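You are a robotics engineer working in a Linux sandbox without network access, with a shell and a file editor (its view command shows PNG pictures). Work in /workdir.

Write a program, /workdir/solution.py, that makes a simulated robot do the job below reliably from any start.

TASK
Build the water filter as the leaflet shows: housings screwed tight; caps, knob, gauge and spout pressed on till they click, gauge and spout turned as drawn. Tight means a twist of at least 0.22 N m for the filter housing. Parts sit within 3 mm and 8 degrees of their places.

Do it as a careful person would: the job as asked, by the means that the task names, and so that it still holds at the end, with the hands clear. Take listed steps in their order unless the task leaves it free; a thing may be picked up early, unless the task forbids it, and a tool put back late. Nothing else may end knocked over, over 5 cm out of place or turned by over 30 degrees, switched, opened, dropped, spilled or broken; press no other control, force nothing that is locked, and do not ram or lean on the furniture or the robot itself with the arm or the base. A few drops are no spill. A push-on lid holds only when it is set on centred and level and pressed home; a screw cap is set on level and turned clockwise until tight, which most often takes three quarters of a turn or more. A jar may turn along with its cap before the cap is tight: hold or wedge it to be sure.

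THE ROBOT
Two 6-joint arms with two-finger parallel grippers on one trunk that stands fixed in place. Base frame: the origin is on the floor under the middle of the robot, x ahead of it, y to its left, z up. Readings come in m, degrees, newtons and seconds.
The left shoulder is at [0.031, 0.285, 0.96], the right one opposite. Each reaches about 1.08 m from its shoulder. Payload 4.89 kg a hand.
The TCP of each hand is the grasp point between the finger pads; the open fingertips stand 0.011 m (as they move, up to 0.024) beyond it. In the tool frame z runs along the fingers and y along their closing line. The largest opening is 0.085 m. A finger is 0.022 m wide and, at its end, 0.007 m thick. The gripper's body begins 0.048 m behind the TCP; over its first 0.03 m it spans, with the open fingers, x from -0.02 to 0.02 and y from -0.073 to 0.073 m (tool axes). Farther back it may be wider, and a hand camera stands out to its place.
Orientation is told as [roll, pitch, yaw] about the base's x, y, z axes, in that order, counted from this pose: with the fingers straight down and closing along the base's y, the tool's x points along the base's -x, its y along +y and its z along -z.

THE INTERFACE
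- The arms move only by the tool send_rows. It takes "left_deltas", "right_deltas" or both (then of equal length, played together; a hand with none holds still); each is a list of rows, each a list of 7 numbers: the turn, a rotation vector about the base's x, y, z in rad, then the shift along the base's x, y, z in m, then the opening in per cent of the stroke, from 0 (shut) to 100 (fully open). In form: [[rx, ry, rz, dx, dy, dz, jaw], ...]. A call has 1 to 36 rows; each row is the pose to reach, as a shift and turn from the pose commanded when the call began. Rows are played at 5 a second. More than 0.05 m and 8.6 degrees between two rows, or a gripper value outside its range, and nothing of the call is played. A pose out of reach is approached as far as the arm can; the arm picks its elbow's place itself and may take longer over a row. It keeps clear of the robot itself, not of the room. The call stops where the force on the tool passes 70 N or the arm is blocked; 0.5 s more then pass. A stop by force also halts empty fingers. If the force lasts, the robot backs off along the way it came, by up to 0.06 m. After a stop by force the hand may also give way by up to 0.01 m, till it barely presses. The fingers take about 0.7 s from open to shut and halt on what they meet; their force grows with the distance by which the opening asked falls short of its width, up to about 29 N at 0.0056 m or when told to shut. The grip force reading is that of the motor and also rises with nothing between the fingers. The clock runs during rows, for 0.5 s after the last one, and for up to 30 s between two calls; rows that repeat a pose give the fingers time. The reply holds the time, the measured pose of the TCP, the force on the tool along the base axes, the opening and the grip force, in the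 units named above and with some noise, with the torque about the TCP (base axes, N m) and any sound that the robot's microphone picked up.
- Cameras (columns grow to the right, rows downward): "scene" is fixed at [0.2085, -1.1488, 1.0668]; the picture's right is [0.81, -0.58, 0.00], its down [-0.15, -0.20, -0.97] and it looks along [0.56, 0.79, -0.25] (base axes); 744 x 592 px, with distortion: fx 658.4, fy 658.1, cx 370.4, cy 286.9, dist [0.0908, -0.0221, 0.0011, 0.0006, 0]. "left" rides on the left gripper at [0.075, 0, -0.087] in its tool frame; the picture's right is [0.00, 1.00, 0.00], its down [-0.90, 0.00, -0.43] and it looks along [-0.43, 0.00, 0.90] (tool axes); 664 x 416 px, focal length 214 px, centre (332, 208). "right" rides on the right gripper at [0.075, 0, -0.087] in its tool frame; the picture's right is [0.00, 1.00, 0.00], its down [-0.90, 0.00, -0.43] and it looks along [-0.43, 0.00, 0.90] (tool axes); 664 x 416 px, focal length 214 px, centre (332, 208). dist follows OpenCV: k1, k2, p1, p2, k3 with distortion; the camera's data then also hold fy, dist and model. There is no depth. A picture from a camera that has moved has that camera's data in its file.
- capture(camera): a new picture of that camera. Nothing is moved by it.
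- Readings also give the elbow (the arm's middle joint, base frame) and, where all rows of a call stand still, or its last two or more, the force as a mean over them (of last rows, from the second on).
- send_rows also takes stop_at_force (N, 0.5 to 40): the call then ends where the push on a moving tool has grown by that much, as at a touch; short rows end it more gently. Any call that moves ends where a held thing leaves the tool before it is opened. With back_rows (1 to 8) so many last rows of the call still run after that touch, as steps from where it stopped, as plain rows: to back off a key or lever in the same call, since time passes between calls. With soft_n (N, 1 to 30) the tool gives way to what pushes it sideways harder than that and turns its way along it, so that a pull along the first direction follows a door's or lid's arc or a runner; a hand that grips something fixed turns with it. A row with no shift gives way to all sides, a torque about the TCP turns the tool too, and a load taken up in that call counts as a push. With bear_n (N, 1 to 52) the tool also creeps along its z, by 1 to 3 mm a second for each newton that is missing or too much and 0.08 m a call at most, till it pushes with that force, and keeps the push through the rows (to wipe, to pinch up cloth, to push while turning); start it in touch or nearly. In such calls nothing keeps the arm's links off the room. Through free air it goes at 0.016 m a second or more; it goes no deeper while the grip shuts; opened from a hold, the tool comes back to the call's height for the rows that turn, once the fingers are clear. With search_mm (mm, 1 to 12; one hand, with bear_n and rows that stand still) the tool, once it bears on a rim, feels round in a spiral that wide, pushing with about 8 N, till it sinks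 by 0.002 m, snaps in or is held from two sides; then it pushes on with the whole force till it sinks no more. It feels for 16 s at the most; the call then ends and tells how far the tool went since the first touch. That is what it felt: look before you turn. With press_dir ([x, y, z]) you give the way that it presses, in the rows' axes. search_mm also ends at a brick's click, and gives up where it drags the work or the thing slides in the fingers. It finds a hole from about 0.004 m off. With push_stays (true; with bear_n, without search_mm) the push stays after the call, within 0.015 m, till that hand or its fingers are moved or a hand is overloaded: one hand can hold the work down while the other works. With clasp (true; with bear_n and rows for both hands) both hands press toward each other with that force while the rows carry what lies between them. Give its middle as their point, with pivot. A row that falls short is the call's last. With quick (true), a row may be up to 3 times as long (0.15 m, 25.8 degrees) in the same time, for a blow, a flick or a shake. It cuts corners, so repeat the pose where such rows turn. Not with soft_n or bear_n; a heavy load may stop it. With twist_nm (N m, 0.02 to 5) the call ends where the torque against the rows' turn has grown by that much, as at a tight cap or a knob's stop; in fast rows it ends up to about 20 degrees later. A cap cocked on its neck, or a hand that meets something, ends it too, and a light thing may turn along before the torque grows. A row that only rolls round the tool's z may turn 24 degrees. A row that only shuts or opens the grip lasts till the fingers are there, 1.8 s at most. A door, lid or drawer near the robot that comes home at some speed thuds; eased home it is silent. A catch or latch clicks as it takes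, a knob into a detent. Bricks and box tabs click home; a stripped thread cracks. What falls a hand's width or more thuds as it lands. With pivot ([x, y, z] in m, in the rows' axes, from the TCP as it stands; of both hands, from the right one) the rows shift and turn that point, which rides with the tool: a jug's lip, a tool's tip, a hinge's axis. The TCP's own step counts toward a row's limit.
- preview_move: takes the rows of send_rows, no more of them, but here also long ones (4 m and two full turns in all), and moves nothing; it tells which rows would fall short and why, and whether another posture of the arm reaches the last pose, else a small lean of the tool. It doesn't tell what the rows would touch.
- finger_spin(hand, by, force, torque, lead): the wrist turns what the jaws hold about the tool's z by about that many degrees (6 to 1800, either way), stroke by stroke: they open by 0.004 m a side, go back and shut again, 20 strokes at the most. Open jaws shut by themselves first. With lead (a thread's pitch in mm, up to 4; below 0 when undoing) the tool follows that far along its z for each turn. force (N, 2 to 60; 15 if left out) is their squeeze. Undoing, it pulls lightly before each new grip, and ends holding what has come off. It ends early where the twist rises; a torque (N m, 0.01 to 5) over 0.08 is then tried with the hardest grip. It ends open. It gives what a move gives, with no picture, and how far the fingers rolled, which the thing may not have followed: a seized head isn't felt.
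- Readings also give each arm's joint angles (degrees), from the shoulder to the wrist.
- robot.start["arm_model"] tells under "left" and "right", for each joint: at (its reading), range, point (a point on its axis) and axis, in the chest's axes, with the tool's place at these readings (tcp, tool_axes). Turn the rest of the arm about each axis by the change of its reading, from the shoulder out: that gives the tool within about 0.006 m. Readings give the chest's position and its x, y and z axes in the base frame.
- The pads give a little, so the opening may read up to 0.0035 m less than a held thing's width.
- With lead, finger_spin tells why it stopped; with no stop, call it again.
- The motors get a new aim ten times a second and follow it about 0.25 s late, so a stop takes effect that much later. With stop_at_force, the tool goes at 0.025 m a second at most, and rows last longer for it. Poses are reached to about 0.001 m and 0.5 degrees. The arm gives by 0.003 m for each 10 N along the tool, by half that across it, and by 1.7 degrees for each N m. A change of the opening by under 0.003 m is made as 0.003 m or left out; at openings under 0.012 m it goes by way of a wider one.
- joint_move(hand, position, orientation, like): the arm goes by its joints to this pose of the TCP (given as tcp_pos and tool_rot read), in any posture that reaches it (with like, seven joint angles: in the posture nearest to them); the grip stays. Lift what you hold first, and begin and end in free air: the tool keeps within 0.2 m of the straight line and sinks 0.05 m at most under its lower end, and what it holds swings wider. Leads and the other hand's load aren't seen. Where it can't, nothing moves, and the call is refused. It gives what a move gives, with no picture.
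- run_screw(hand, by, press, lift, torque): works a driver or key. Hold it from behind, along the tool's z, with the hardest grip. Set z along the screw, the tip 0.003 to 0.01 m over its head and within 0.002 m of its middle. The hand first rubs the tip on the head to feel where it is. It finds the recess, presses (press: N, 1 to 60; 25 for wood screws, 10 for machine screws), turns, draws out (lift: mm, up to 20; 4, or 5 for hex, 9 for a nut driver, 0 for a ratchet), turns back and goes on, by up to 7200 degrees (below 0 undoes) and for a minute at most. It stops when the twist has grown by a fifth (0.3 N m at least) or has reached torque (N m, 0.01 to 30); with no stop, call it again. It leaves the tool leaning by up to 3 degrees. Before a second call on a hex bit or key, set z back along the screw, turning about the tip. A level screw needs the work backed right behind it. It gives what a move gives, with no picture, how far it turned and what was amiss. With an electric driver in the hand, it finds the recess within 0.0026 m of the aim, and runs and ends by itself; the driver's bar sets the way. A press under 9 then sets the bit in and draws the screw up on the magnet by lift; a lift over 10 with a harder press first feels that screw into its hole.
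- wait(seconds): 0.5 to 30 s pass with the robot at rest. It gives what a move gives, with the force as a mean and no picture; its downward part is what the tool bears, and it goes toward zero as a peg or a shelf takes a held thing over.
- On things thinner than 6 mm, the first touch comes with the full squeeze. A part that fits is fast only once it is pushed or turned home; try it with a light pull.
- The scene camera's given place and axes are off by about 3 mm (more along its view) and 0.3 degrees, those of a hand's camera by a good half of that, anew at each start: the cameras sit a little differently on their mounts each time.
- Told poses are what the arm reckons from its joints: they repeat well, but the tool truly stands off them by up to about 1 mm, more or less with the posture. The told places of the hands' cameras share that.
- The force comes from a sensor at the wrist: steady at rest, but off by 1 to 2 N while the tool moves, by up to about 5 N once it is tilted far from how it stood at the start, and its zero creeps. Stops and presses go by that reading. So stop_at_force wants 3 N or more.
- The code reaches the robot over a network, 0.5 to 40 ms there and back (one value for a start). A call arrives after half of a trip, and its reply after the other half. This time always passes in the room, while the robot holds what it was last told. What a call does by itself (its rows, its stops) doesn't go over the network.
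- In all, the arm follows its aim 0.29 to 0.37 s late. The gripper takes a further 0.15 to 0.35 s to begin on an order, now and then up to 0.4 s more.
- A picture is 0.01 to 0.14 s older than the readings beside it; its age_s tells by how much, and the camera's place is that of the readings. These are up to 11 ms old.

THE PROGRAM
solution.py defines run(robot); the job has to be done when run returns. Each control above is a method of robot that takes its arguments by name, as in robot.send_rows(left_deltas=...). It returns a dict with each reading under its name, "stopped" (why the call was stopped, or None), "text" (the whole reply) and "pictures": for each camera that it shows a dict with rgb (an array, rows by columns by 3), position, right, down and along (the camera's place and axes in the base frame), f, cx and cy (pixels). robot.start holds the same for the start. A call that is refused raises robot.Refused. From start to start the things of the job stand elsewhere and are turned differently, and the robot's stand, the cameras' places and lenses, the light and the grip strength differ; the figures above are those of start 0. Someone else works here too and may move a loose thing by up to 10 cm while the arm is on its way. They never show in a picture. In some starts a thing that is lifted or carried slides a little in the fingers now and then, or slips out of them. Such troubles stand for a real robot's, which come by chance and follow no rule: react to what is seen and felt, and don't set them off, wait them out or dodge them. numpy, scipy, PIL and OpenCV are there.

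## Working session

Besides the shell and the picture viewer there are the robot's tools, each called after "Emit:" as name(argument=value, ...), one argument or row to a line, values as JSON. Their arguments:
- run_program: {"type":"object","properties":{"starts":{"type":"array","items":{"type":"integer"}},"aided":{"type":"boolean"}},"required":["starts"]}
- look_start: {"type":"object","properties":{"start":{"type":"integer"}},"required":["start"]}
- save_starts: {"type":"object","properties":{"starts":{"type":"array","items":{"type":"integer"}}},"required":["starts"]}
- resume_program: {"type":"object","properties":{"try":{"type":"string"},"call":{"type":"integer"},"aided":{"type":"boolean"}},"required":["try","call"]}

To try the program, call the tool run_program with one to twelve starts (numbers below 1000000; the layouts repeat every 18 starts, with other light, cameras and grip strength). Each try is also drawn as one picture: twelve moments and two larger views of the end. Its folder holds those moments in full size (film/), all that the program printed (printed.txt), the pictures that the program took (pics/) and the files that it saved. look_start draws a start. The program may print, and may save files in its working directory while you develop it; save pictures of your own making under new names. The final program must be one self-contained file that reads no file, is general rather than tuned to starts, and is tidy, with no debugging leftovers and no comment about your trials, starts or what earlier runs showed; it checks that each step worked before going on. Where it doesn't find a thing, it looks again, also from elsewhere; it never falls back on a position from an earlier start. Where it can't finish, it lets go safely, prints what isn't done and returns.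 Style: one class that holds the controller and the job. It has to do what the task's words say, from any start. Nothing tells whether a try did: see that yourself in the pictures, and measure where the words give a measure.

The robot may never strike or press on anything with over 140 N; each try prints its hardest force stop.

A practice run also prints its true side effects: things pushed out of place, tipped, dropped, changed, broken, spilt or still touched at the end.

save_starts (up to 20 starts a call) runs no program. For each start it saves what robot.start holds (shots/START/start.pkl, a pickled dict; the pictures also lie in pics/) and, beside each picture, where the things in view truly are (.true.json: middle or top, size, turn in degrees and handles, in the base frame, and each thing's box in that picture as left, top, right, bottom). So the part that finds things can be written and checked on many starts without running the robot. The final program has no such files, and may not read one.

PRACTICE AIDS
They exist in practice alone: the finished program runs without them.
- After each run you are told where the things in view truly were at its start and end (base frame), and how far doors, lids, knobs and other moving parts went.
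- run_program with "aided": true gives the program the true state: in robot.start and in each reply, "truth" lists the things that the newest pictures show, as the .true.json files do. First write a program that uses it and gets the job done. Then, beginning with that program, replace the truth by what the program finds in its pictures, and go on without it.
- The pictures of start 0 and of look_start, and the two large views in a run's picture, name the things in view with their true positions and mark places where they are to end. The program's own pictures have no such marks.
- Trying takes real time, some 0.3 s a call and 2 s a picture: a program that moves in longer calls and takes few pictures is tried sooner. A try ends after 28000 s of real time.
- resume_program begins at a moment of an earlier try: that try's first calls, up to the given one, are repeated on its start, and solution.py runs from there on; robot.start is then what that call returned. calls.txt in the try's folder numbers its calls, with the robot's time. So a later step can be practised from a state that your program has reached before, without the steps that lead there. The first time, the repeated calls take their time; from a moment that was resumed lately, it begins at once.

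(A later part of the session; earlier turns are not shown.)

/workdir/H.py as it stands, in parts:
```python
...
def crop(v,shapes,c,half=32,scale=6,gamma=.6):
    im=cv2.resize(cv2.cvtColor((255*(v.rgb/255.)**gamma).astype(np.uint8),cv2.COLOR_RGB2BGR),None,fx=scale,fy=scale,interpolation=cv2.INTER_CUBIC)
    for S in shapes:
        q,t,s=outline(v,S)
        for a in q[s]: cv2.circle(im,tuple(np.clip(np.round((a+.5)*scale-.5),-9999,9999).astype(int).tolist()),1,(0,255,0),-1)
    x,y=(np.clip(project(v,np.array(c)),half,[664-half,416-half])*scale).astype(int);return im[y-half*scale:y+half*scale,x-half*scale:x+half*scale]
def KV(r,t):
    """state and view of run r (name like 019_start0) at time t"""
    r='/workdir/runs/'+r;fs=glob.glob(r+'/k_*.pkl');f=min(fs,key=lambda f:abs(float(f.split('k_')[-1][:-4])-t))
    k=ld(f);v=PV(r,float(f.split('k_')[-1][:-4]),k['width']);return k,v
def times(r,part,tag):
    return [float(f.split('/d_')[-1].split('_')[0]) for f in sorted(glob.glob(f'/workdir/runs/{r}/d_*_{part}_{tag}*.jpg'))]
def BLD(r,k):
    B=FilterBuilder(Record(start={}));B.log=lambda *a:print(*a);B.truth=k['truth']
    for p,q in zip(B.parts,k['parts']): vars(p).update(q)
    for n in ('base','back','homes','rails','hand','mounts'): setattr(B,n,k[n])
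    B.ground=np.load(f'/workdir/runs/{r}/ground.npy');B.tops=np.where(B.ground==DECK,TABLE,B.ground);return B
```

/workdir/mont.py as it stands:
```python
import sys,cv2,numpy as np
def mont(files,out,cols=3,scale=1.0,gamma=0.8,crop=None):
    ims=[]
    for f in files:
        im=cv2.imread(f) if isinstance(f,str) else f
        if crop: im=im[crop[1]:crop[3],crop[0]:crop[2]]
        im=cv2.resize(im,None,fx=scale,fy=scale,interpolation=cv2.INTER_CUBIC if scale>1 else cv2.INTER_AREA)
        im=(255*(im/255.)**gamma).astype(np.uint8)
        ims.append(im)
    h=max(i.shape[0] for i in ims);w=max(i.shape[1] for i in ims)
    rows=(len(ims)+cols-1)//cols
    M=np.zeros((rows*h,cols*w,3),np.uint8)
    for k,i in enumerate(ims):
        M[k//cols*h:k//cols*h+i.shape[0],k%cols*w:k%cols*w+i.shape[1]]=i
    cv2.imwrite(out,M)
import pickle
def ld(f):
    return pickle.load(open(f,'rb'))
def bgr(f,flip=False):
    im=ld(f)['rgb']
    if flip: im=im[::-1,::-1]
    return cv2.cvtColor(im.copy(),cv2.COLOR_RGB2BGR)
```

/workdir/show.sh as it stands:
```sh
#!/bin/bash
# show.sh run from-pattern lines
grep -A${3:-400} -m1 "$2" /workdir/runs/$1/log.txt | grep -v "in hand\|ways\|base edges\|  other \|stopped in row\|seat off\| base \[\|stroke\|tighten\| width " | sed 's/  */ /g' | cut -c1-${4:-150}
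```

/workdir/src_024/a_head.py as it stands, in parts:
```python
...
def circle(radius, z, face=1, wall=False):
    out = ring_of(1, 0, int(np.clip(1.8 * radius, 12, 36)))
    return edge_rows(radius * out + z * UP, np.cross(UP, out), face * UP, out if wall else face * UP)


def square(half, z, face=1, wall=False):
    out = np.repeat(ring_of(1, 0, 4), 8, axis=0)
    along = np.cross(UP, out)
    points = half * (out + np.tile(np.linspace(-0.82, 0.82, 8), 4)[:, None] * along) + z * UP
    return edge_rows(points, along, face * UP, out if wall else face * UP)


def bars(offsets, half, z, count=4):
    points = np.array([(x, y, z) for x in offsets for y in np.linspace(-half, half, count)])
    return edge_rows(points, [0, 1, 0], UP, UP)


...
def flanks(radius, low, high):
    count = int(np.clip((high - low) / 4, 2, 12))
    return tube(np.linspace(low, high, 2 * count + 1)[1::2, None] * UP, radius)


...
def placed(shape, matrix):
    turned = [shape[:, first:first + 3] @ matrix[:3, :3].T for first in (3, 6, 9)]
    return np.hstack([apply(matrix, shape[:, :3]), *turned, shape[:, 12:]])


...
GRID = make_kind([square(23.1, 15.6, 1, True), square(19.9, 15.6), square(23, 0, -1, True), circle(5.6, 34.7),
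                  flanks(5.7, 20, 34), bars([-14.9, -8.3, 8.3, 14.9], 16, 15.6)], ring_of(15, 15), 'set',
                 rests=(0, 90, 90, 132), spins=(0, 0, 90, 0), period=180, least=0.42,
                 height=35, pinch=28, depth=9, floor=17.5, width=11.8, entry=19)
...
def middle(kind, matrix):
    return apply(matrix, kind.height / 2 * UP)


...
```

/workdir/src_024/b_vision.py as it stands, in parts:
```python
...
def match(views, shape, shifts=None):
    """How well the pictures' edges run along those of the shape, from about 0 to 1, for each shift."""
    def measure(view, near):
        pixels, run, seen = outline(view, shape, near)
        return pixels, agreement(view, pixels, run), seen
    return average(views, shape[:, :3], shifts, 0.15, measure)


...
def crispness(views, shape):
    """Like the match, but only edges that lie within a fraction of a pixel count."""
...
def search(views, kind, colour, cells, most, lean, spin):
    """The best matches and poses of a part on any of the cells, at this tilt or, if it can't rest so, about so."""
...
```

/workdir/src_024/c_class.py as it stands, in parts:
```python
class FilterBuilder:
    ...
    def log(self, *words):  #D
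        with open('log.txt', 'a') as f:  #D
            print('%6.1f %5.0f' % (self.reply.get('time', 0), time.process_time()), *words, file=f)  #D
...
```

View /workdir/m.png

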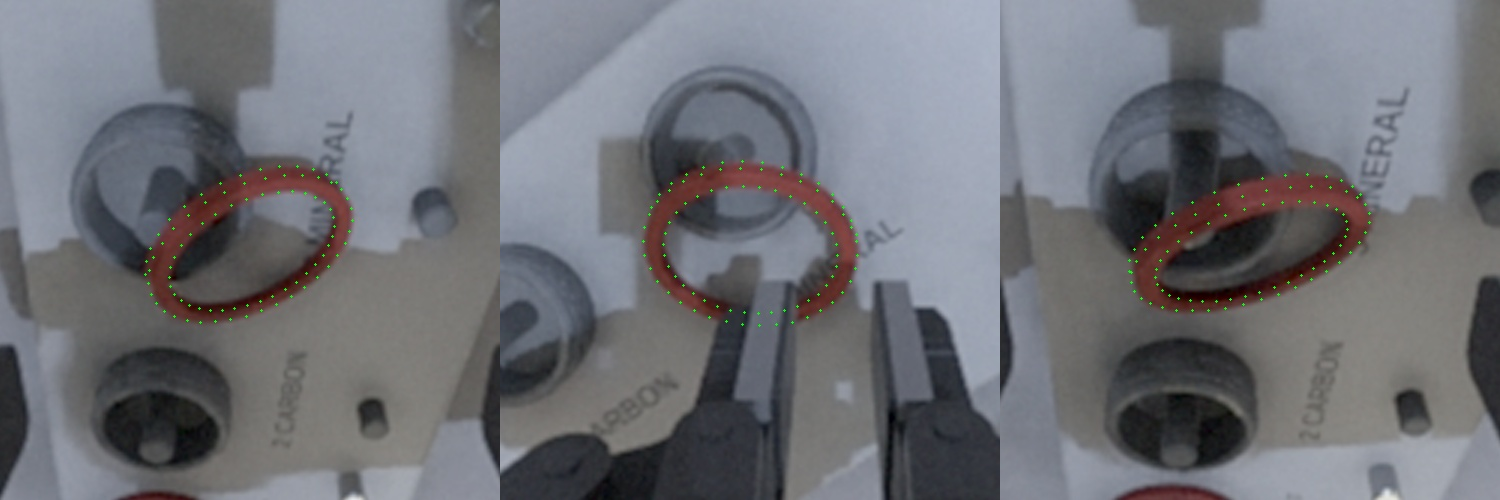

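```bash
cd /workdir && ls runs | cut -d_ -f1 | uniq -c | tr '\n' ' '; echo; python3 - <<'EOF'
import glob,re,collections
car=collections.Counter();sl=collections.Counter()
for f in sorted(glob.glob('/workdir/runs/*/log.txt')):
    cur='';L=open(f).read().split('\n');out=[]
    for i,l in enumerate(L):
        if '== ' in l: cur=l.split('== ')[1]
        if ' plan ' in l: car[cur.strip(' 123').split()[-1] if cur else '']+=1
        if 'left the tool' in l and not any('INJECT' in x for x in L[i:i+2]):
            out.append('DROP %s t=%s %s'%(cur,l.split()[0],re.search(r'row \d+',l).group(0)));sl[cur.strip(' 123').split()[-1]]+=1
        m=re.search(r'in hand \[(.*)\] ([\d.]+) deg',l)
        if m:
            v=list(map(float,m.group(1).split()))
            if max(map(abs,v))>2.5: out.append('slide %s t=%s %s %s'%(cur,l.split()[0],v,m.group(2)))
    if out: print(f.split('/')[-2],' | '.join(out)[:420])
print(car,sl)
EOF
```

```text
      1 002       1 003       1 004       2 005       1 006       1 007       1 008       1 009       1 010       1 011       1 012       3 014      12 015      12 016       2 017       4 018      12 019       2 020       3 021       4 022      12 023      12 024 Traceback (most recent call last):
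  File "<stdin>", line 9, in <module>
IndexError: list index out of range
```

```bash
cd /workdir && ./show.sh 024_start1011 "== seal 2" 28 170; echo; ./show.sh 024_start1018 "== housing 3" 40 170
```

```text
 96.2 17 == seal 2
 102.9 17 sight1 0.72 [ 663.3 -385.3 728.5] tilt 0.0 yaw -0.0 
 102.9 18 plan right cost 5.1 lean 0 yaw 90 -> 0 [-24.6 0. 24.1] gaps 4 5
 107.8 18 sight2 0.77 [ 663.3 -385.3 728.5] tilt 0.0 yaw -0.0 
 116.6 18 SETBACK it slipped out of the fingers
 116.6 18 == seal 2
 141.5 19 search seal 2 [(0.74, 0, [701.0, -308.0, 728.0])]
 159.1 19 identified [(0.52, 10), (0.52, 10), (0.37, 1), (0.25, 30), (0.21, 30), (0.18, 49), (0.17, 47), (0.14, 61)]
 159.1 19 sight3 0.78 [ 700.9 -307.7 726.4] tilt 9.9 yaw -49.5 
 159.1 20 plan right cost 5.9 lean 5 yaw -10 -> 0 [-17.2 17.7 23. ] gaps 4 4
 165.1 20 sight4 0.80 [ 700.9 -307.6 726.4] tilt 9.9 yaw -46.7 
 175.3 20 held 0.68 [786.9 7.5 781. ] tilt 0.8 yaw -40.2 
 176.4 20 held 0.68 [789.2 4.9 780.9] tilt 0.3 yaw -39.7 

 653.2 26 == housing 3
 657.0 26 sight1 0.08 [733.1 262.3 771. ] tilt 0.0 yaw -0.0 
 670.7 29 identified [(0.25, 18), (0.25, 17), (0.19, 12), (0.18, 39), (0.18, 28), (0.17, 35), (0.16, 90), (0.16, 26)]
 670.7 29 sight3 0.44 [712.3 270. 769.4] tilt 17.9 yaw -17.4 
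 670.7 29 plan left cost 1.3 lean 10 yaw -8 -> -24 [-1.8 -0.3 96.4] gaps 36 12
 678.9 29 sight4 0.45 [712.3 268.4 769.4] tilt 17.9 yaw -23.5 
 687.6 29 SETBACK the fingers did not close on it
 687.6 29 == housing 3
 712.6 33 identified [(0.26, 17), (0.25, 13), (0.25, 17), (0.19, 27), (0.19, 26), (0.18, 12), (0.17, 101), (0.17, 34)]
 712.6 33 sight3 0.44 [696.5 273.8 770.3] tilt 16.7 yaw -3.2 
 712.6 33 plan left cost 1.2 lean 10 yaw -3 -> -23 [-1.8 0. 96.4] gaps 1000 12
 720.6 33 sight4 0.46 [696.7 271.6 770.3] tilt 16.7 yaw -12.8 
 729.0 33 SETBACK the fingers did not close on it
 729.0 33 == housing 3
 754.1 37 identified [(0.63, 0), (0.45, 180), (0.41, 5), (0.39, 4), (0.29, 17), (0.25, 26), (0.25, 16), (0.24, 173)]
 754.1 37 sight3 0.73 [683.7 274.8 771. ] tilt 0.0 yaw 0.1 
 754.1 37 plan left cost 0.2 lean 0 yaw 0 -> -23 [ 0. 0. 96.6] gaps 1000 13
 762.2 37 sight4 0.74 [683.7 274.8 771. ] tilt 0.0 yaw 0.1 
 776.8 38 held 0.50 [726.5 -19.1 893.4] tilt 0.7 yaw -23.5 
 778.0 38 held 0.50 [725.4 -20.9 892. ] tilt 0.2 yaw -23.5 
 785.0 38 lowered: short 0.8 [-0.6 0.7 -0.1]
```

```bash
cd /workdir && cat > t30.py <<'EOF'
import glob,re,collections,sys
car=collections.Counter();sl=collections.Counter()
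for f in sorted(glob.glob('/workdir/runs/%s*/log.txt'%(sys.argv[1] if len(sys.argv)>1 else ''))):
    cur='x';L=open(f).read().split('\n');out=[]
    for i,l in enumerate(L):
        if '== ' in l: cur=l.split('== ')[1].strip() or 'x'
        key=(cur.strip(' 123').split() or ['x'])[-1]
        if ' plan ' in l: car[key]+=1
        if 'left the tool' in l and not any('INJECT' in x for x in L[i:i+2]):
            m=re.search(r'row \d+',l);out.append('DROP %s t=%s %s'%(cur,l.split()[0],m and m.group(0)));sl[key]+=1
        m=re.search(r'in hand \[(.*)\] ([\d.]+) deg',l)
        if m:
            v=list(map(float,m.group(1).split()))
            if max(map(abs,v))>2.5: out.append('slide %s t=%s %s %s'%(cur,l.split()[0],v,m.group(2)))
    if out: print(f.split('/')[-2],' | '.join(out)[:330])
print(car,sl)
EOF
python3 t30.py
```

```text
014_start36 DROP x t=go row 1
017_start15 DROP seal 1 t=80.0 row 4
018_start0 DROP seal 1 t=87.5 row 4 | slide carbon cartridge t=250.3 [-0.3, 0.3, 9.5] 1.3 | DROP mineral cartridge t=277.9 row 9 | slide mineral cartridge t=326.8 [1.0, 0.2, 2.8] 0.6 | DROP blue cap t=1059.5 row 13 | slide knob t=1188.1 [-7.5, -0.1, 1.1] 30.0 | slide knob t=1262.2 [-8.7, 0.0, -5.6] 29.9 | slide knob t=1380.6 [-7.1, 0.1, 1.
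018_start15 DROP seal 3 t=129.2 row 2
018_start16 DROP seal 1 t=85.8 row 2 | DROP seal 1 t=98.7 row 2 | DROP seal 2 t=138.6 row 2 | DROP seal 2 t=152.8 row 4 | DROP seal 2 t=199.8 row 14
018_start2 slide seal 1 t=209.6 [3.2, -0.0, -4.0] 14.8 | slide seal 1 t=242.6 [4.1, 0.1, 4.9] 5.8 | DROP seal 2 t=265.4 row 4
019_start11 slide spout t=1211.4 [6.4, 0.4, 6.9] 0.3
019_start13 DROP knob t=1065.7 row 5 | slide spout t=1226.3 [8.3, 1.0, 19.8] 0.5 | slide spout t=1249.9 [60.0, -0.4, -16.5] 30.3
019_start16 DROP housing 1 t=412.3 row 5 | slide blue cap t=1237.4 [-6.6, 0.2, -1.6] 0.1 | slide blue cap t=1260.7 [5.0, 0.0, 2.1] 0.1 | slide blue cap t=1421.2 [-6.2, 0.1, 3.9] 0.0 | slide blue cap t=1462.0 [-4.0, 0.2, -3.3] 30.1 | DROP blue cap t=1492.0 row 9 | slide drip tray t=1678.3 [2.3, -0.0, 4.1] 0.8
019_start3 slide black cap t=884.4 [-4.8, 0.1, 6.0] 0.2
019_start7 slide drip grid t=1273.6 [-7.0, 0.1, 16.1] 0.9
019_start9 DROP seal 1 t=90.1 row 12
020_start4 slide black cap t=122.8 [-8.0, -0.0, 9.6] 0.7
020_start6 slide gauge t=190.4 [-7.7, -0.3, 10.4] 5.0 | slide gauge t=296.2 [-3.9, -0.1, 5.7] 1.8
022_start15 slide drip tray t=530.6 [2.6, 0.1, 7.1] 0.8 | slide drip tray t=553.4 [7.7, -0.0, 11.7] 0.2 | slide drip tray t=586.7 [4.7, -0.1, 6.3] 0.2 | slide drip tray t=675.4 [8.4, 0.0, -2.4] 25.0 | slide drip tray t=777.1 [3.9, -0.0, 6.5] 0.0 | slide drip tray t=799.9 [3.3, -0.1, 7.2] 0.3 | slide drip tray t=830.5 [4.4, 0.2, 6.7] 0.5 | s
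023_start9 slide housing 2 t=839.0 [0.8, 0.4, 3.2] 1.1
024_start1011 DROP seal 2 t=116.6 row 8
024_start1022 slide seal 1 t=89.8 [-1.7, 0.3, 6.1] 0.1 | DROP seal 2 t=120.5 row 16 | DROP seal 2 t=177.1 row 12
024_start1024 DROP housing 1 t=340.8 row 5 | slide drip tray t=1256.8 [2.1, -0.1, 4.7] 1.5
Counter({'cap': 153, 'seal': 140, 'cartridge': 129, 'ring': 97, 'housing': 89, 'spout': 72, 'tray': 49, 'gauge': 42, 'knob': 38, 'grid': 33}) Counter({'seal': 13, 'cap': 2, 'housing': 2, 'x': 1, 'cartridge': 1, 'knob': 1})
```

```bash
cd /workdir && awk '$1+0>=73 && $1+0<=98' runs/024_start1022/log.txt | cut -c1-170; python3 - <<'EOF'
import cv2,numpy as np,glob
r='/workdir/runs/024_start1022/'
ims=[cv2.imread(r+f) for f in ['d_0089.8_seal1_held.jpg','d_0091.0_seal1_held.jpg']]+[cv2.imread(sorted(glob.glob('/workdir/runs/024_start1012/d_*seal1_held.jpg'))[0])]
cv2.imwrite('/workdir/m.png',np.hstack(ims))
EOF
grep -h -A1 "held" runs/024_*/log.txt | grep -c "in hand"; for r in runs/024_*; do awk '/== seal/{f=1} /== sediment/{f=0} f && /in hand/ {printf "%s", substr($0,index($0,"["),24)}' $r/log.txt | tr -s ' ' | cut -c1-200; echo; done
```

```text
  73.5    16    sight1 0.73 [ 645.3 -329.4  728.5] tilt 0.0 yaw -0.0 
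  73.5    16    plan right cost 5.2 lean 0 yaw 90 -> 0 [-24.6   0.   24.1] gaps 3 5
  78.5    16    sight2 0.81 [ 645.  -329.5  728.5] tilt 0.0 yaw -0.0 
  82.9    17    width 0.0069 [-1.   0.4  0.9]
  89.8    17       other 0.69 against 0.51 [-1.7  0.3  6.1]
  89.8    17    slid: 0.69 against 0.51
  89.8    17       other 0.66 against 0.69 [-1.8  0.1  6.8]
  89.8    17    held 0.69 [784.2  54.9 775.9] tilt 0.2 yaw -89.9 
  89.8    17       in hand [-1.7  0.3  6.1] 0.1 deg
  89.8    17       base edges 318 0.62
  89.8    17    base [0.5 0.8] 0.62 [755.4 -85.2 736. ] tilt 0.0 yaw -89.9 
  91.0    17       other 0.69 against 0.69 [ 0.2  0.2 -0.6]
  91.0    17       other 0.72 against 0.69 [-0.2  0.2 -0.7]
  91.0    17    held 0.69 [783.5  54.8 781.4] tilt 0.5 yaw -89.9 
  91.0    17       in hand [0.  0.1 0. ] 0.1 deg
  91.0    17       base edges 326 0.62
  91.0    17    base [-0.2  0.2] 0.62 [755.2 -85.  736. ] tilt 0.0 yaw -89.9 
  94.8    17    lowered: short -9.2 [-0.3  0.8  0.4]
  97.3    17    confirm1 0.68 [783.6  54.9 740.3] tilt 2.3 yaw -89.9 
  97.3    17       seat off [ 0.2  0.6 -0.2] askew 0.0
  97.3    17 == seal 2
244
[-0.5 0.3 1.2] 0.3 deg[-0.3 0.2 1.2] 0.2 deg[-0.6 0.3 0.8] 0.1 deg

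[ 0.1 -0. -0.6] 0.2 deg[-0.4 -0.1 0.2] 0.2 deg[-0.4 -0.1 -1. ] 0.0 deg

[-0.3 -0.1 0.3] 0.8 deg[-0.2 -0. 0.2] 0.8 deg[-0.3 0.1 0.4] 0.4 deg[-0.4 -0. 0.1] 0.2 deg

[-0.2 0.1 -0.8] 0.4 deg[-0.1 0. -0.2] 0.2 deg[0.3 0.1 0.4] 0.7 deg[-0. 0.2 0.4] 0.3 deg[-0.1 0. -0.5] 0.1 deg

[-1.2 0.2 0.1] 0.2 deg[-0.7 0.3 0.5] 0.0 deg[-1.2 0.3 0.5] 0.0 deg[-0.8 0.2 0.2] 0.2 deg

[-0.3 -0. -0.5] 0.1 deg[ 0.2 0. -0. ] 0.2 deg[-0.9 0.2 0.2] 0.1 deg[-0.9 0.1 -0.6] 0.4 deg

[0.8 0.2 0.9] 0.2 deg[0.2 0.2 0.7] 0.2 deg[0.4 0.2 0.3] 0.2 deg

[-0.7 0.1 -0. ] 0.2 deg[-0.7 0.1 -0.1] 0.1 deg[-0.9 0.5 1.6] 0.3 deg

[ 0.3 -0.1 -0.5] 0.1 deg[ 0.3 -0. -0.2] 0.5 deg[0.5 0.1 0.3] 0.0 deg

[-1.7 0.3 6.1] 0.1 deg[0. 0.1 0. ] 0.1 deg

[-0.5 0.1 -0.4] 0.2 deg[-0.9 -0.2 -1.3] 0.2 deg[-1. -0.1 -1.2] 0.4 deg

[-1.1 0.4 1.6] 0.2 deg[-0.7 0.2 0.8] 0.3 deg[-0.8 0.3 1.1] 0.1 deg[-1.1 0.5 1.6] 0.3 deg[-0.4 0.3 1. ] 0.4 deg
```

View /workdir/m.png

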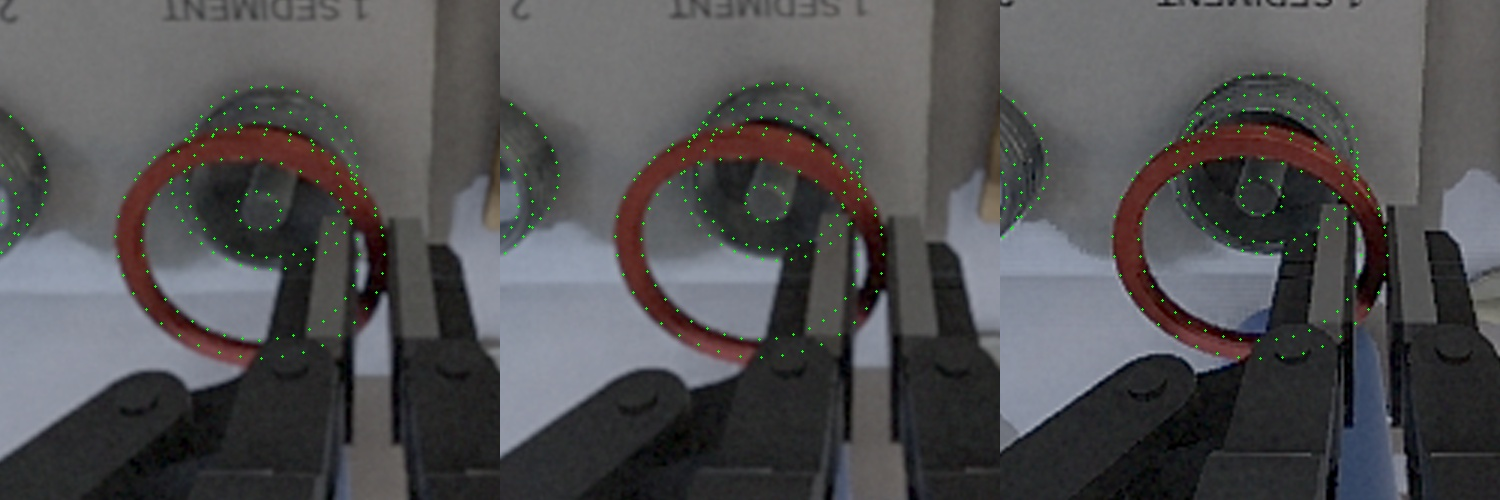

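```bash
cd /workdir && awk '$1+0>=318 && $1+0<=480' runs/024_start1024/log.txt | grep -v "  other \|base edges\|stroke\|tighten" | cut -c1-200 | head -40; echo; grep -B8 -A2 "left the tool" runs/019_start16/log.txt | head -12 | cut -c1-200; echo;  awk '$2+0>=325 && $2+0<=345' runs/024_start1024/calls.txt; for r in 024_start1024 019_start16; do ./show.sh $r "== drip tray" 9 150; done
```

```text
 320.1    23    confirm1 0.79 [ 841.6 -132.4  820.7] tilt 2.2 yaw -87.0 
 320.1    23       seat off [ 0.2 -0.1 -0.3] askew 0.0
 320.1    23 == housing 1
 328.6    23    sight1 0.63 [844.8 321.9 771. ] tilt 0.0 yaw -0.0 
 328.6    23    plan left cost 0.0 lean 0 yaw -0 -> 3 [ 0.   0.  96.6] gaps 14 16
 330.0    23    sight2 0.68 [844.5 322.  771. ] tilt 0.0 yaw -0.0 
 336.0    23    width 0.0537 [0.3 0.5 0. ]
 340.8    23    * thud stopped in row 5 (left hand): the held thing left the tool; the comman
 340.8    23 SETBACK it slipped out of the fingers
 340.8    23 == housing 1
 348.3    23    base [0.1 0.7] 0.60 [ 812.5 -109.1  736. ] tilt 0.0 yaw -87.0 
 361.8    26    search housing 1 [(0.76, 0, [753.0, 220.0, 771.0]), (0.72, 0, [848.0, 291.0, 771.0])]
 382.0    30    identified [(0.62, 0), (0.44, 180), (0.4, 5), (0.38, 5), (0.32, 15), (0.27, 174), (0.26, 24), (0.23, 19)]
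 382.0    30    sight3 0.74 [753.1 220.4 771. ] tilt 0.0 yaw 0.3 
 382.0    32    search housing 2 [(0.71, 0, [848.0, 291.0, 771.0])]
 382.0    32    neighbour housing 2 0.09 [(np.float64(0.72), array([0.848, 0.291, 0.771]))] [0.839 0.236 0.771]
 382.0    33    plan left cost 0.0 lean 0 yaw 0 -> 3 [ 0.   0.  96.6] gaps 40 16
 392.3    33    sight4 0.75 [752.9 220.4 771. ] tilt 0.0 yaw 0.3 
 398.6    33    width 0.0537 [-0.1  0.4 -0.2]
 404.1    33    held 0.54 [833.5  32.8 891.9] tilt 0.4 yaw 3.2 
 404.1    33       in hand [-0.2  0.4 -0.4] 0.2 deg
 404.1    33    base [-0.1  0.3] 0.63 [ 812.3 -108.8  736. ] tilt 0.0 yaw -87.0 
 411.0    33    * None stopped in row 26 (left hand): the force on the tool changed by as muc
 411.0    33    lowered: short 0.3 [-0.2 -0.1 -0.3]
 433.9    33    width 0.0537 [-5.7  2.4  2. ]
 454.2    33    width 0.0537 [-5.9  2.8  2.2]
 473.3    33    width 0.053 [-3.8  1.3  0.9]

 333.3    25 == housing 1
 342.0    25    sight1 0.06 [850.9 327.7 771. ] tilt 0.0 yaw -0.0 
 378.6    39    search housing 1 [0.63]
 378.6    39    found housing 1 0.63 [748.8 301.4 771. ] tilt 0.0 yaw -0.0 err [ 0.8 -0.6  0. ] yaw -178 tilt 0
 398.8    40    sight1 0.51 [748.8 301.6 771. ] tilt 0.0 yaw -0.0 err [ 0.8 -0.4  0. ] yaw -178 tilt 0
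 398.8    40    plan left cost 0.0 lean 0 yaw -0 -> 3 [ 0.   0.  96.6] gaps 49 15
 400.3    40    sight2 0.57 [748.5 301.7 771. ] tilt 0.0 yaw -0.0 err [ 0.5 -0.3  0. ] yaw -178 tilt 0
 407.0    40    width 0.0541 [0.1, 0.2, -0.2]
 412.3    40    * thud stopped in row 5 (left hand): the held thing left the tool; the comman
 412.3    40 SETBACK it slipped out of the fingers
 412.3    40 == housing 1
--

191 328.6 s send_rows
192 328.6 s capture
193 330.0 s send_rows
194 330.0 s capture
195 331.1 s send_rows
196 334.0 s send_rows
197 336.0 s send_rows
198 337.4 s send_rows
199 339.3 s send_rows
200 340.8 s send_rows
201 344.3 s send_rows
202 344.3 s capture
1229.5 69 == drip tray
1234.5 69 sight1 0.73 [ 851.7 -450.7 730. ] tilt 0.0 yaw 0.2 
1234.5 70 plan right cost 6.1 lean 20 yaw 90 -> 3 [-0. -5.3 31.7] gaps 9 4
1241.1 70 sight2 0.80 [ 851.8 -450.7 730. ] tilt 0.0 yaw -0.0 
1256.8 70 slid: 0.51 against 0.09
1649.3 118 == drip tray
1654.8 118 sight1 0.74 [ 851.4 -449.7 730. ] tilt 0.0 yaw 0.4 err [-0.6 0.3 0. ] yaw 0 tilt 0
1654.8 119 plan right cost 5.4 lean 20 yaw 90 -> 4 [-0. -5.3 31.7] gaps 11 4
1661.8 119 sight2 0.82 [ 851.6 -449.8 730. ] tilt 0.0 yaw 0.3 err [-0.4 0.2 0. ] yaw 0 tilt 0
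1678.3 120 slid: 0.60 against 0.02
1678.3 120 held 0.60 [ 789.9 -249. 763.5] tilt 0.8 yaw -86.1 err [-0.1 -0. 0.5] yaw -86 tilt 1
1679.6 120 held 0.58 [ 790.8 -249. 767.7] tilt 0.1 yaw -86.4 err [-0.2 -0. -0.3] yaw -86 tilt 0
```

```bash
cd /workdir && python3 - <<'EOF'
import glob,re,collections
S=collections.defaultdict(list)
for f in sorted(glob.glob('/workdir/runs/02[2-4]*/log.txt')):
    cur='x';L=open(f).read().split('\n')
    for i,l in enumerate(L):
        if '== ' in l: cur=l.split('== ')[1].strip() or 'x'
        m=re.search(r'sight3 ([\d.]+) .* tilt ([\d.]+) yaw',l)
        if m:
            nxt=' '.join(L[i+1:i+14]);ok='held' in nxt or 'INJECT' in nxt
            S[cur.strip(' 123').split()[-1]].append((float(m.group(1)),round(float(m.group(2))),ok))
for k,v in S.items():
    print(k,'OK:',' '.join('%d/%d'%(100*s,t) for s,t,o in sorted(v) if o)[:330]);print('   else:',' '.join('%d/%d'%(100*s,t) for s,t,o in sorted(v) if not o)[:330])
EOF
grep -c "pushed down" runs/024*/log.txt | cut -d: -f2 | tr '\n' ' '; echo; grep -h -B0 "lowered" runs/024*/log.txt | awk '$1<175{printf "%s ",$5}'; echo; awk '/== drip grid/{f=1} /== spout/{f=0} f' runs/024_start1009/log.txt | grep -v "  other \|base edges\|stopped in row" | cut -c1-150 | head -70
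```

```text
cap OK: 33/48 49/90 51/90 55/26 59/0 60/0 60/90 62/90 66/0 66/180 67/0 69/90 70/0 71/90 75/0 76/0 77/180 78/0 79/0 82/180 84/0 84/180
   else: 46/90 48/90 48/90 50/90 51/90 66/180 81/180
tray OK: 35/78 63/0 67/0 68/0 68/0 68/0 69/0 69/0 69/0 69/0 69/0 70/0 70/0 70/180 78/0 80/0 80/0
   else: 70/180 70/180 70/180 70/180 70/180 70/180 70/180 70/180 70/180 70/180 70/180 71/180
spout OK: 52/3
   else: 17/152 22/90 38/88
cartridge OK: 25/35 27/143 30/32 35/18 53/90 53/90 53/90 53/90 53/90 56/0 56/90 57/0 59/0 59/0 60/0 60/0 62/90 65/90 66/90 66/90 67/90 67/90 72/0 74/0 75/0 77/0 80/0 80/0 80/0 81/0 82/0 82/0 82/0 82/0 83/0
   else: 26/146 36/146 53/90
ring OK: 82/0 83/0 83/0 84/0 84/0 85/0
   else: 74/180 75/179 75/179 80/175
housing OK: 20/130 22/90 22/132 24/101 44/90 59/90 65/0 73/0 74/0 74/0 76/0 79/0
   else: 21/131 27/132 32/90 34/90 35/160 44/17 44/18 50/180 50/180 50/180 51/180 51/180
seal OK: 28/80 56/0 57/0 76/0 78/10 78/162 79/0 79/30 79/162 79/164 80/0 80/0 80/0 81/0 81/0 81/0 81/0 81/164 81/164 81/180 81/180 81/180 82/0 82/164 82/164 82/166 82/172 82/172 82/180 83/157 83/163 83/164 83/164 83/164 83/172 83/172 83/172 84/166 85/0 87/180 87/180 87/180 88/28
   else: 36/136 76/162 76/163 77/162 78/163 80/0 80/0 80/0 81/0 81/0 83/158 83/166 84/0 84/157 84/157 84/157 84/164 84/166 84/166 86/27 87/25 88/26 88/27 88/27 88/27 88/27 88/27 88/27 88/27 88/27 89/27
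knob OK: 72/0
   else: 
grid OK: 26/124 35/103 37/133 44/0 45/0 54/11
   else: 
0 0 0 0 0 0 0 0 0 0 0 0 
-6.6  -5.8  -6.0                  -4.8  -5.5  -3.8                  -1.8  -5.3  -5.2                  -4.1                    -5.3  -5.6  -5.0                  -2.9  -3.3  -3.3                  -5.1  -5.4  -5.5                  -5.4  -5.5  -5.8                  -4.6  -5.1  -6.3                  -9.2  -5.0  -4.4  -4.1                  -7.2  -6.3                  
1098.9    39 == drip grid
1102.6    39    sight1 0.47 [ 770.3 -663.6  727.5] tilt 0.0 yaw 72.5 
1116.0    44    identified [(0.37, 1), (0.37, 1), (0.37, 1), (0.36, 1), (0.33, 3), (0.33, 3), (0.27, 133), (0.26, 1)]
1116.0    44    sight3 0.45 [ 770.3 -663.6  727.5] tilt 0.0 yaw 72.5 
1116.0    44    plan right cost 1.5 lean 0 yaw -17 -> -2 [ 0.   0.  43.6] gaps 1000 7
1125.5    44    sight4 0.50 [ 770.7 -663.7  727.5] tilt 0.0 yaw 72.2 
1130.5    44    width 0.012 [ 0.4 -0.6 -0.2]
1139.9    44    held 0.37 [ 655.8 -290.6  790.3] tilt 1.6 yaw 89.5 
1139.9    44       in hand [ 1.4 -0.5 -1. ] 2.1 deg
1139.9    44    base [-1.5 -0.3] 0.34 [ 688.9 -156.6  736. ] tilt 0.0 yaw -92.5 
1141.0    44    held 0.35 [ 653.4 -290.2  791. ] tilt 1.5 yaw 87.4 
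1141.0    44       in hand [ 1.  -0.3 -0.7] 1.2 deg
1141.0    44    base [0.2 0.1] 0.36 [ 689.1 -156.4  736. ] tilt 0.0 yaw -92.4 
1145.3    44    tapped: short 18.0
1149.3    44    tapped: short 17.4
1153.6    44    tapped: short 16.6
1158.0    44    tapped: short 15.8
1162.5    44    tapped: short 14.8
1167.1    44    tapped: short 13.4
1171.6    44    tapped: short 13.0
1174.7    45    held 0.23 [ 655.1 -290.   789.4] tilt 0.7 yaw 87.0 
1174.7    45       in hand [ 0.2 -0.   0.4] 0.7 deg
1174.7    45    base [-0.  -0.3] 0.36 [ 689.1 -156.8  736. ] tilt 0.0 yaw -92.3 
1179.5    45    tapped: short 12.4
1184.1    45    tapped: short 12.8
1188.7    45    tapped: short 12.3
1193.3    45    tapped: short 12.6
1198.0    45    tapped: short 12.9
1202.6    45    tapped: short 12.4
1207.4    45    tapped: short 12.6
1210.4    45    held 0.24 [ 654.2 -290.4  789.7] tilt 0.2 yaw 86.9 
1210.4    45       in hand [0.2 0.1 0.3] 0.8 deg
1210.4    45    base [0.1 0.6] 0.36 [ 689.2 -156.2  736. ] tilt 0.0 yaw -92.3 
1215.2    45    tapped: short 12.5
1219.8    45    tapped: short 12.5
1224.6    45    tapped: short 12.1
1229.2    45    tapped: short 12.6
1233.8    45    tapped: short 12.6
1238.6    45    tapped: short 12.5
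1243.4    45    tapped: short 12.9
1245.4    45 SETBACK it does not go home
1245.4    45 == drip grid
1254.8    47    held 0.18 [ 771.2 -663.8  745. ] tilt 0.6 yaw 72.6 
1254.8    47       in hand [-0.5 -0.2  0.4] 0.7 deg
1271.2    47    base [-0.1 -0.6] 0.38 [ 689.1 -156.8  736. ] tilt 0.0 yaw -92.4 
1290.7    52    identified [(0.39, 133), (0.38, 0), (0.37, 0), (0.36, 0), (0.36, 0), (0.34, 2), (0.34, 2), (0.3, 133)]
1290.7    52    sight3 0.37 [ 788.6 -672.3  750.5] tilt 133.3 yaw -178.8 
1290.7    58    rearrange 90 [ 0.786 -0.658  0.733] 180 9
1290.7    58    plan right cost 2.5 lean 110 yaw 1 -> -0 [-14.7   0.   22.7] gaps 86 1000
1308.5    59    sight4 0.49 [ 788.3 -663.5  750.5] tilt 133.3 yaw -178.8 
1315.2    59    width 0.012 [-0.5  0.5 -0.2]
1319.2    59    held -0.00 [ 767.4 -657.5  749.9] tilt 90.3 yaw -179.7 
1319.2    59       in hand [0.4 0.1 0.2] 0.5 deg
1325.1    59 == drip grid
1340.6    64    identified [(0.23, 124), (0.17, 131), (0.15, 132), (0.14, 135), (0.14, 120), (0.13, 132), (0.13, 132), (0.12, 132)]
1340.6    64    sight3 0.26 [ 760.9 -644.6  729.7] tilt 124.0 yaw 178.6 
1363.6    67    search drip grid [(0.44, 0, [730.0, -659.0, 727.0])]
1383.8    72    identified [(0.36, 0), (0.36, 0), (0.36, 0), (0.36, 1), (0.34, 2), (0.34, 2), (0.25, 6), (0.25, 131)]
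1383.8    72    sight3 0.44 [ 730.2 -659.3  727.5] tilt 0.0 yaw -98.2 
1383.8    72    plan right cost 1.5 lean 0 yaw -8 -> -2 [ 0.   0.  43.6] gaps 94 7
1393.4    72    sight4 0.48 [ 730.2 -659.4  727.5] tilt 0.0 yaw -98.1 
1398.4    72    width 0.012 [ 0.8 -0.7 -0.2]
1404.5    72    held 0.36 [ 654.1 -290.6  791.1] tilt 1.7 yaw -92.8 
1404.5    72       in hand [ 1.3 -0.3 -0.9] 1.6 deg
1404.5    72    base [-0.1  0.5] 0.34 [ 689.  -156.4  736. ] tilt 0.0 yaw -92.4 
1410.6    72    tapped: short 1.5
1413.2    72    confirm1 0.44 [ 655.5 -290.7  759.1] tilt 0.8 yaw -92.6 
1413.2    72       seat off [0.8 1.3 0.1] askew -0.2
```

```bash
cd /workdir && for r in runs/024_*; do echo "${r: -4} $(awk '/== drip grid/{f=1} /== spout/{f=0} f && /in hand|tapped|seat off|sight[12]/ {s=$0; sub(/^ *[0-9.]+ +[0-9]+ +/,"",s); if (s ~ /sight/) s=substr(s,1,11); printf "%s | ", s}' $r/log.txt | tr -s ' ' | cut -c1-230)"; done; python3 - <<'EOF'
from H import *
r='024_start1009';ims=[]
for t in (1125.5,1141.0,1174.7,1413.2):
    k,v=KV(r,t);B=BLD(r,k);g=B.parts[18]
    c=middle(GRID,k['tool']@inv(g.grip)) if k['held'] else middle(GRID,g.pose)
    ims.append(crop(v,[],c,half=46,scale=4))
cv2.imwrite('m.png',np.hstack(ims))
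EOF
```

```text
1008 sight1 0.50 | sight2 0.58 | in hand [ 0.2 -0.1 -0.9] 1.2 deg | tapped: short 1.2 | seat off [0.2 0.9 0.2] askew 0.3 | 
1009 sight1 0.47 | in hand [ 1.4 -0.5 -1. ] 2.1 deg | in hand [ 1. -0.3 -0.7] 1.2 deg | tapped: short 18.0 | tapped: short 17.4 | tapped: short 16.6 | tapped: short 15.8 | tapped: short 14.8 | tapped: short 13.4 | tapped: short 13.0 | 
1010 sight1 0.59 | sight2 0.62 | in hand [ 1.1 -0.2 -0.5] 1.4 deg | tapped: short 1.1 | seat off [0.5 0.8 0.3] askew -0.8 | 
1011 sight1 0.50 | sight2 0.55 | in hand [ 0.3 -0.2 -0.2] 0.9 deg | tapped: short 0.4 | seat off [0.9 1.4 0.4] askew -0.7 | 
1012 sight1 0.55 | sight2 0.62 | in hand [ 0.5 -0.1 -0.6] 0.4 deg | tapped: short 1.2 | seat off [-0.6 0. 0.2] askew 0.7 | 
1014 sight1 0.50 | sight2 0.59 | in hand [ 0.1 -0.2 -0.1] 0.9 deg | in hand [ 0.2 -0.1 -0.2] 1.1 deg | tapped: short 0.5 | seat off [0.8 2.7 0.4] askew 0.2 | seat off [0.7 0.5 1.1] askew 0.1 | 
1016 sight1 0.59 | sight2 0.60 | in hand [ 0.7 -0.2 -1.1] 1.0 deg | tapped: short 1.3 | seat off [0.3 2.4 0.3] askew -0.1 | 
1018 sight1 0.50 | sight2 0.59 | in hand [-0.8 0.3 -0.7] 1.0 deg | tapped: short 1.5 | seat off [-0.2 0.3 0.3] askew 0.1 | 
1020 sight1 0.48 | sight2 0.57 | in hand [ 1. -0. -0.6] 1.1 deg | tapped: short 0.9 | seat off [-0. 1.7 0.3] askew 0.6 | 
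1022 
1024 sight1 0.53 | sight2 0.57 | in hand [ 0.7 -0.1 -0.7] 1.4 deg | tapped: short 1.5 | seat off [0.2 1.8 0.3] askew -0.2 | 
1025 sight1 -0.0 | in hand [0.9 0.1 0.4] 0.7 deg | tapped: short 17.8 | tapped: short 0.2 | seat off [-0.6 0.1 0.2] askew -0.3 | 
```

View /workdir/m.png

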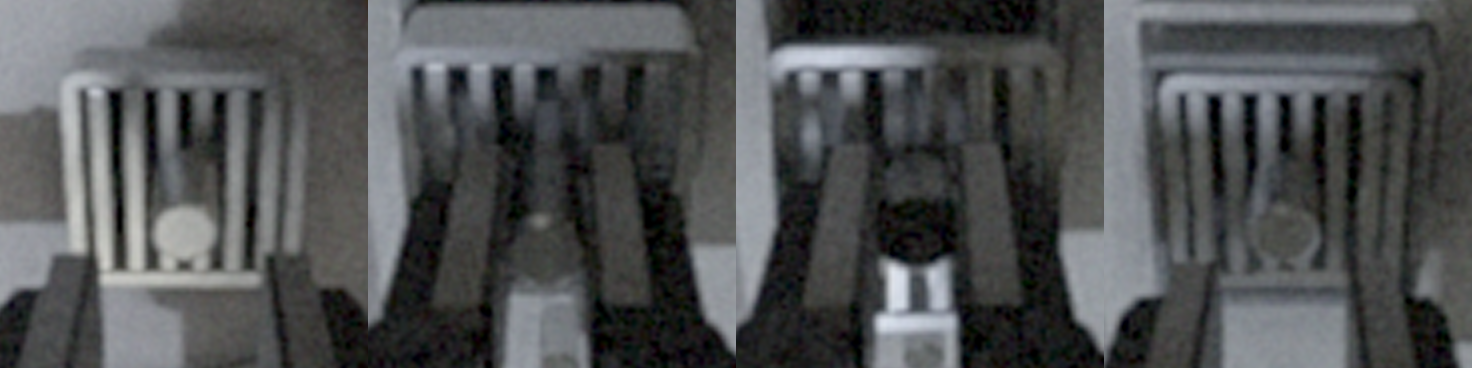

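```bash
cd /workdir && cat > t31.py <<'EOF'
from H import *
import re,collections
S=collections.defaultdict(list)
for r in sorted(glob.glob('/workdir/runs/019*')+glob.glob('/workdir/runs/02[0-3]*')):
    L=open(r+'/log.txt').read().split('\n');first=False
    for i,l in enumerate(L):
        if '== ' in l: cur=l.split('== ')[1].strip(' 123').split()[-1]
        if ' width ' in l: first=True
        m=re.search(r'held ([\d.]+) .*err \[(.*?)\]',l)
        if m and first and 'in hand' in L[i+1]:
            first=False
            t=float(l.split()[0]);f=r+'/k_%06.1f.pkl'%t
            if not os.path.exists(f): continue
            T=ld(f)['tool'];e=T[:3,:3].T@np.array(m.group(2).split(),float)
            d=np.array(re.search(r'\[(.*)\]',L[i+1]).group(1).split(),float)
            if abs(d).max()<3 and float(m.group(1))>.25: S[cur].append(np.r_[e-d,e,d])
for k,v in S.items():
    v=np.array(v);print('%-10s n=%3d prior mean'%(k,len(v)),v[:,:3].mean(0),'sd',v[:,:3].std(0),'| post mean',v[:,3:6].mean(0),'sd',v[:,3:6].std(0),'| max xy',abs(v[:,:2]).max(),abs(v[:,3:5]).max().round(2))
print(np.array(S['grid']))
EOF
python3 t31.py
```

```text
seal       n= 41 prior mean [ 0.05 -0.63  0.36] sd [0.51 0.65 0.55] | post mean [-0.4  -0.5   0.74] sd [0.67 0.62 0.76] | max xy 1.8325792651650252 1.68
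cartridge  n= 66 prior mean [-0.24 -0.    0.  ] sd [0.75 0.8  0.36] | post mean [0.09 0.08 0.09] sd [0.61 0.74 0.42] | max xy 2.1970427341202687 1.75
ring       n= 52 prior mean [ 0.27 -0.06  0.05] sd [0.54 0.6  0.31] | post mean [ 0.48 -0.05  0.  ] sd [0.57 0.63 0.33] | max xy 1.8930299846495173 1.89
housing    n= 27 prior mean [-0.19 -0.12  0.02] sd [0.61 0.89 0.22] | post mean [ 0.02 -0.22 -0.39] sd [0.64 0.79 0.51] | max xy 1.8651237303434671 1.78
cap        n= 57 prior mean [-0.13 -0.    0.04] sd [0.61 0.55 0.44] | post mean [-0.22  0.01  0.13] sd [0.58 0.57 0.44] | max xy 1.5906597197894767 1.39
tray       n= 32 prior mean [-0.26 -0.06  0.18] sd [0.7  0.6  0.48] | post mean [-0.03 -0.04  0.16] sd [0.67 0.59 0.63] | max xy 1.6373374349553913 1.34
grid       n= 19 prior mean [-0.38 -0.02 -0.05] sd [0.8  0.53 0.37] | post mean [ 0.22 -0.05 -0.47] sd [0.54 0.52 0.62] | max xy 1.9774953688614536 1.19
[[-1.98  0.34 -0.31 -0.78  0.34 -0.91  1.2  -0.   -0.6 ]
 [ 0.39 -0.14 -0.4   0.79 -0.14 -1.    0.4  -0.   -0.6 ]
 [-0.66 -0.15 -0.1   0.54 -0.45 -0.3   1.2  -0.3  -0.2 ]
 [ 0.42 -0.29 -0.39  0.82 -0.59 -1.29  0.4  -0.3  -0.9 ]
 [-1.09 -0.6  -0.6   0.01 -0.6  -1.1   1.1  -0.   -0.5 ]
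 [-0.63  0.52  0.    0.07  0.42 -0.8   0.7  -0.1  -0.8 ]
 [ 0.39 -0.7   0.07  0.29 -0.5  -0.03 -0.1   0.2  -0.1 ]
 [-0.33 -0.98 -0.01 -0.43 -0.68 -0.31 -0.1   0.3  -0.3 ]
 [ 0.99 -0.2  -0.61  1.19  0.   -0.91  0.2   0.2  -0.3 ]
 [ 0.26  0.74 -0.1   0.86  0.84 -0.6   0.6   0.1  -0.5 ]
 [-0.72 -0.22 -0.1   0.38 -0.42 -0.6   1.1  -0.2  -0.5 ]
 [-0.88  0.79  0.7   0.32  0.59  0.7   1.2  -0.2  -0.  ]
 [-0.99  0.59 -0.2   0.31  0.19 -0.1   1.3  -0.4   0.1 ]
 [-0.7   0.16  0.2   0.7  -0.04 -0.1   1.4  -0.2  -0.3 ]
 [ 0.17 -0.9  -0.1  -0.13 -0.8  -1.3  -0.3   0.1  -1.2 ]
 [-0.49  0.6  -0.4  -0.19  0.8  -1.    0.3   0.2  -0.6 ]
 [-1.11  0.    0.7  -0.01  0.    1.1   1.1   0.    0.4 ]
 [ 1.04  0.34  0.5   0.34  0.64 -0.2  -0.7   0.3  -0.7 ]
 [-1.4  -0.37  0.2  -0.9  -0.57 -0.2   0.5  -0.2  -0.4 ]]
```

```bash
cd /workdir && cat > t32.py <<'EOF'
from H import *
import pickle
D=[]
for r in sorted(glob.glob('runs/024*')):
    r=r[5:]
    th=times(r,'dripgrid','held')
    if not th: continue
    k,vh=KV(r,th[0]);g=k['parts'][18]
    ts=[t for t in times(r,'dripgrid','sight') if t<th[0]][-2:]
    D.append((r,g['pose'],[KV(r,t)[1] for t in ts],vh,k['tool']@inv(g['grip'])))
pickle.dump(D,open('grid.pkl','wb'))
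ims=[crop(d[2][-1],[],middle(GRID,d[1]),half=40,scale=4) for d in D[:10]]
ih=[crop(d[3],[],middle(GRID,d[4]),half=40,scale=4) for d in D[:10]]
cv2.imwrite('m.png',np.vstack([np.hstack([ims[i] for i in (0,2,4,6,8)]),np.hstack([ih[i] for i in (0,2,4,6,8)])]))
xs=np.arange(0,25,.5)
for z in (15.6,14.6):
    print(z,' '.join('%.1f:%d'%(x,100*np.mean([crispness(d[2],placed(bars([-x,x],16,z,8),d[1])) for d in D])) for x in xs))
for n,S in dict(top=square(23.1,15.6,1,True),inner=square(19.9,15.6),bot=square(23,0,-1,True),knob=circle(5.6,34.7),stem=flanks(5.7,20,34),bars=bars([-14.9,-8.3,8.3,14.9],16,15.6)).items():
    print(n,len(S),np.array([match(d[2],placed(S,d[1]))[0] for d in D]),'%.2f'%np.mean([crispness(d[2],placed(S,d[1])) for d in D]))
EOF
python3 t32.py
```

```text
15.6 0.0:4 0.5:8 1.0:19 1.5:28 2.0:22 2.5:10 3.0:3 3.5:2 4.0:8 4.5:24 5.0:40 5.5:38 6.0:24 6.5:14 7.0:16 7.5:39 8.0:63 8.5:58 9.0:28 9.5:6 10.0:1 10.5:9 11.0:36 11.5:63 12.0:62 12.5:31 13.0:9 13.5:14 14.0:43 14.5:68 15.0:60 15.5:28 16.0:7 16.5:1 17.0:11 17.5:48 18.0:74 18.5:54 19.0:19 19.5:28 20.0:64 20.5:66 21.0:34 21.5:10 22.0:4 22.5:17 23.0:52 23.5:57 24.0:32 24.5:9
14.6 0.0:5 0.5:9 1.0:21 1.5:28 2.0:22 2.5:11 3.0:4 3.5:3 4.0:9 4.5:22 5.0:37 5.5:38 6.0:24 6.5:13 7.0:17 7.5:39 8.0:62 8.5:57 9.0:29 9.5:8 10.0:2 10.5:10 11.0:32 11.5:60 12.0:64 12.5:35 13.0:9 13.5:14 14.0:41 14.5:65 15.0:58 15.5:33 16.0:11 16.5:4 17.0:11 17.5:39 18.0:66 18.5:56 19.0:29 19.5:29 20.0:52 20.5:57 21.0:38 21.5:19 22.0:11 22.5:21 23.0:44 23.5:51 24.0:34 24.5:16
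top 32 [0.75 0.62 0.81 0.72 0.79 0.79 0.75 0.88 0.76 0.77 0.72] 0.56
inner 32 [0.43 0.4  0.44 0.47 0.46 0.44 0.43 0.29 0.44 0.46 0.4 ] 0.34
bot 32 [0.44 0.25 0.53 0.42 0.59 0.53 0.51 0.48 0.34 0.38 0.23] 0.32
knob 12 [0.31 0.53 0.49 0.31 0.37 0.33 0.49 0.49 0.35 0.37 0.32] 0.28
stem 6 [0.55 0.33 0.38 0.23 0.65 0.43 0.54 0.42 0.5  0.25 0.75] 0.27
bars 16 [0.84 0.82 0.88 0.85 0.82 0.84 0.85 0.78 0.81 0.82 0.82] 0.67
```

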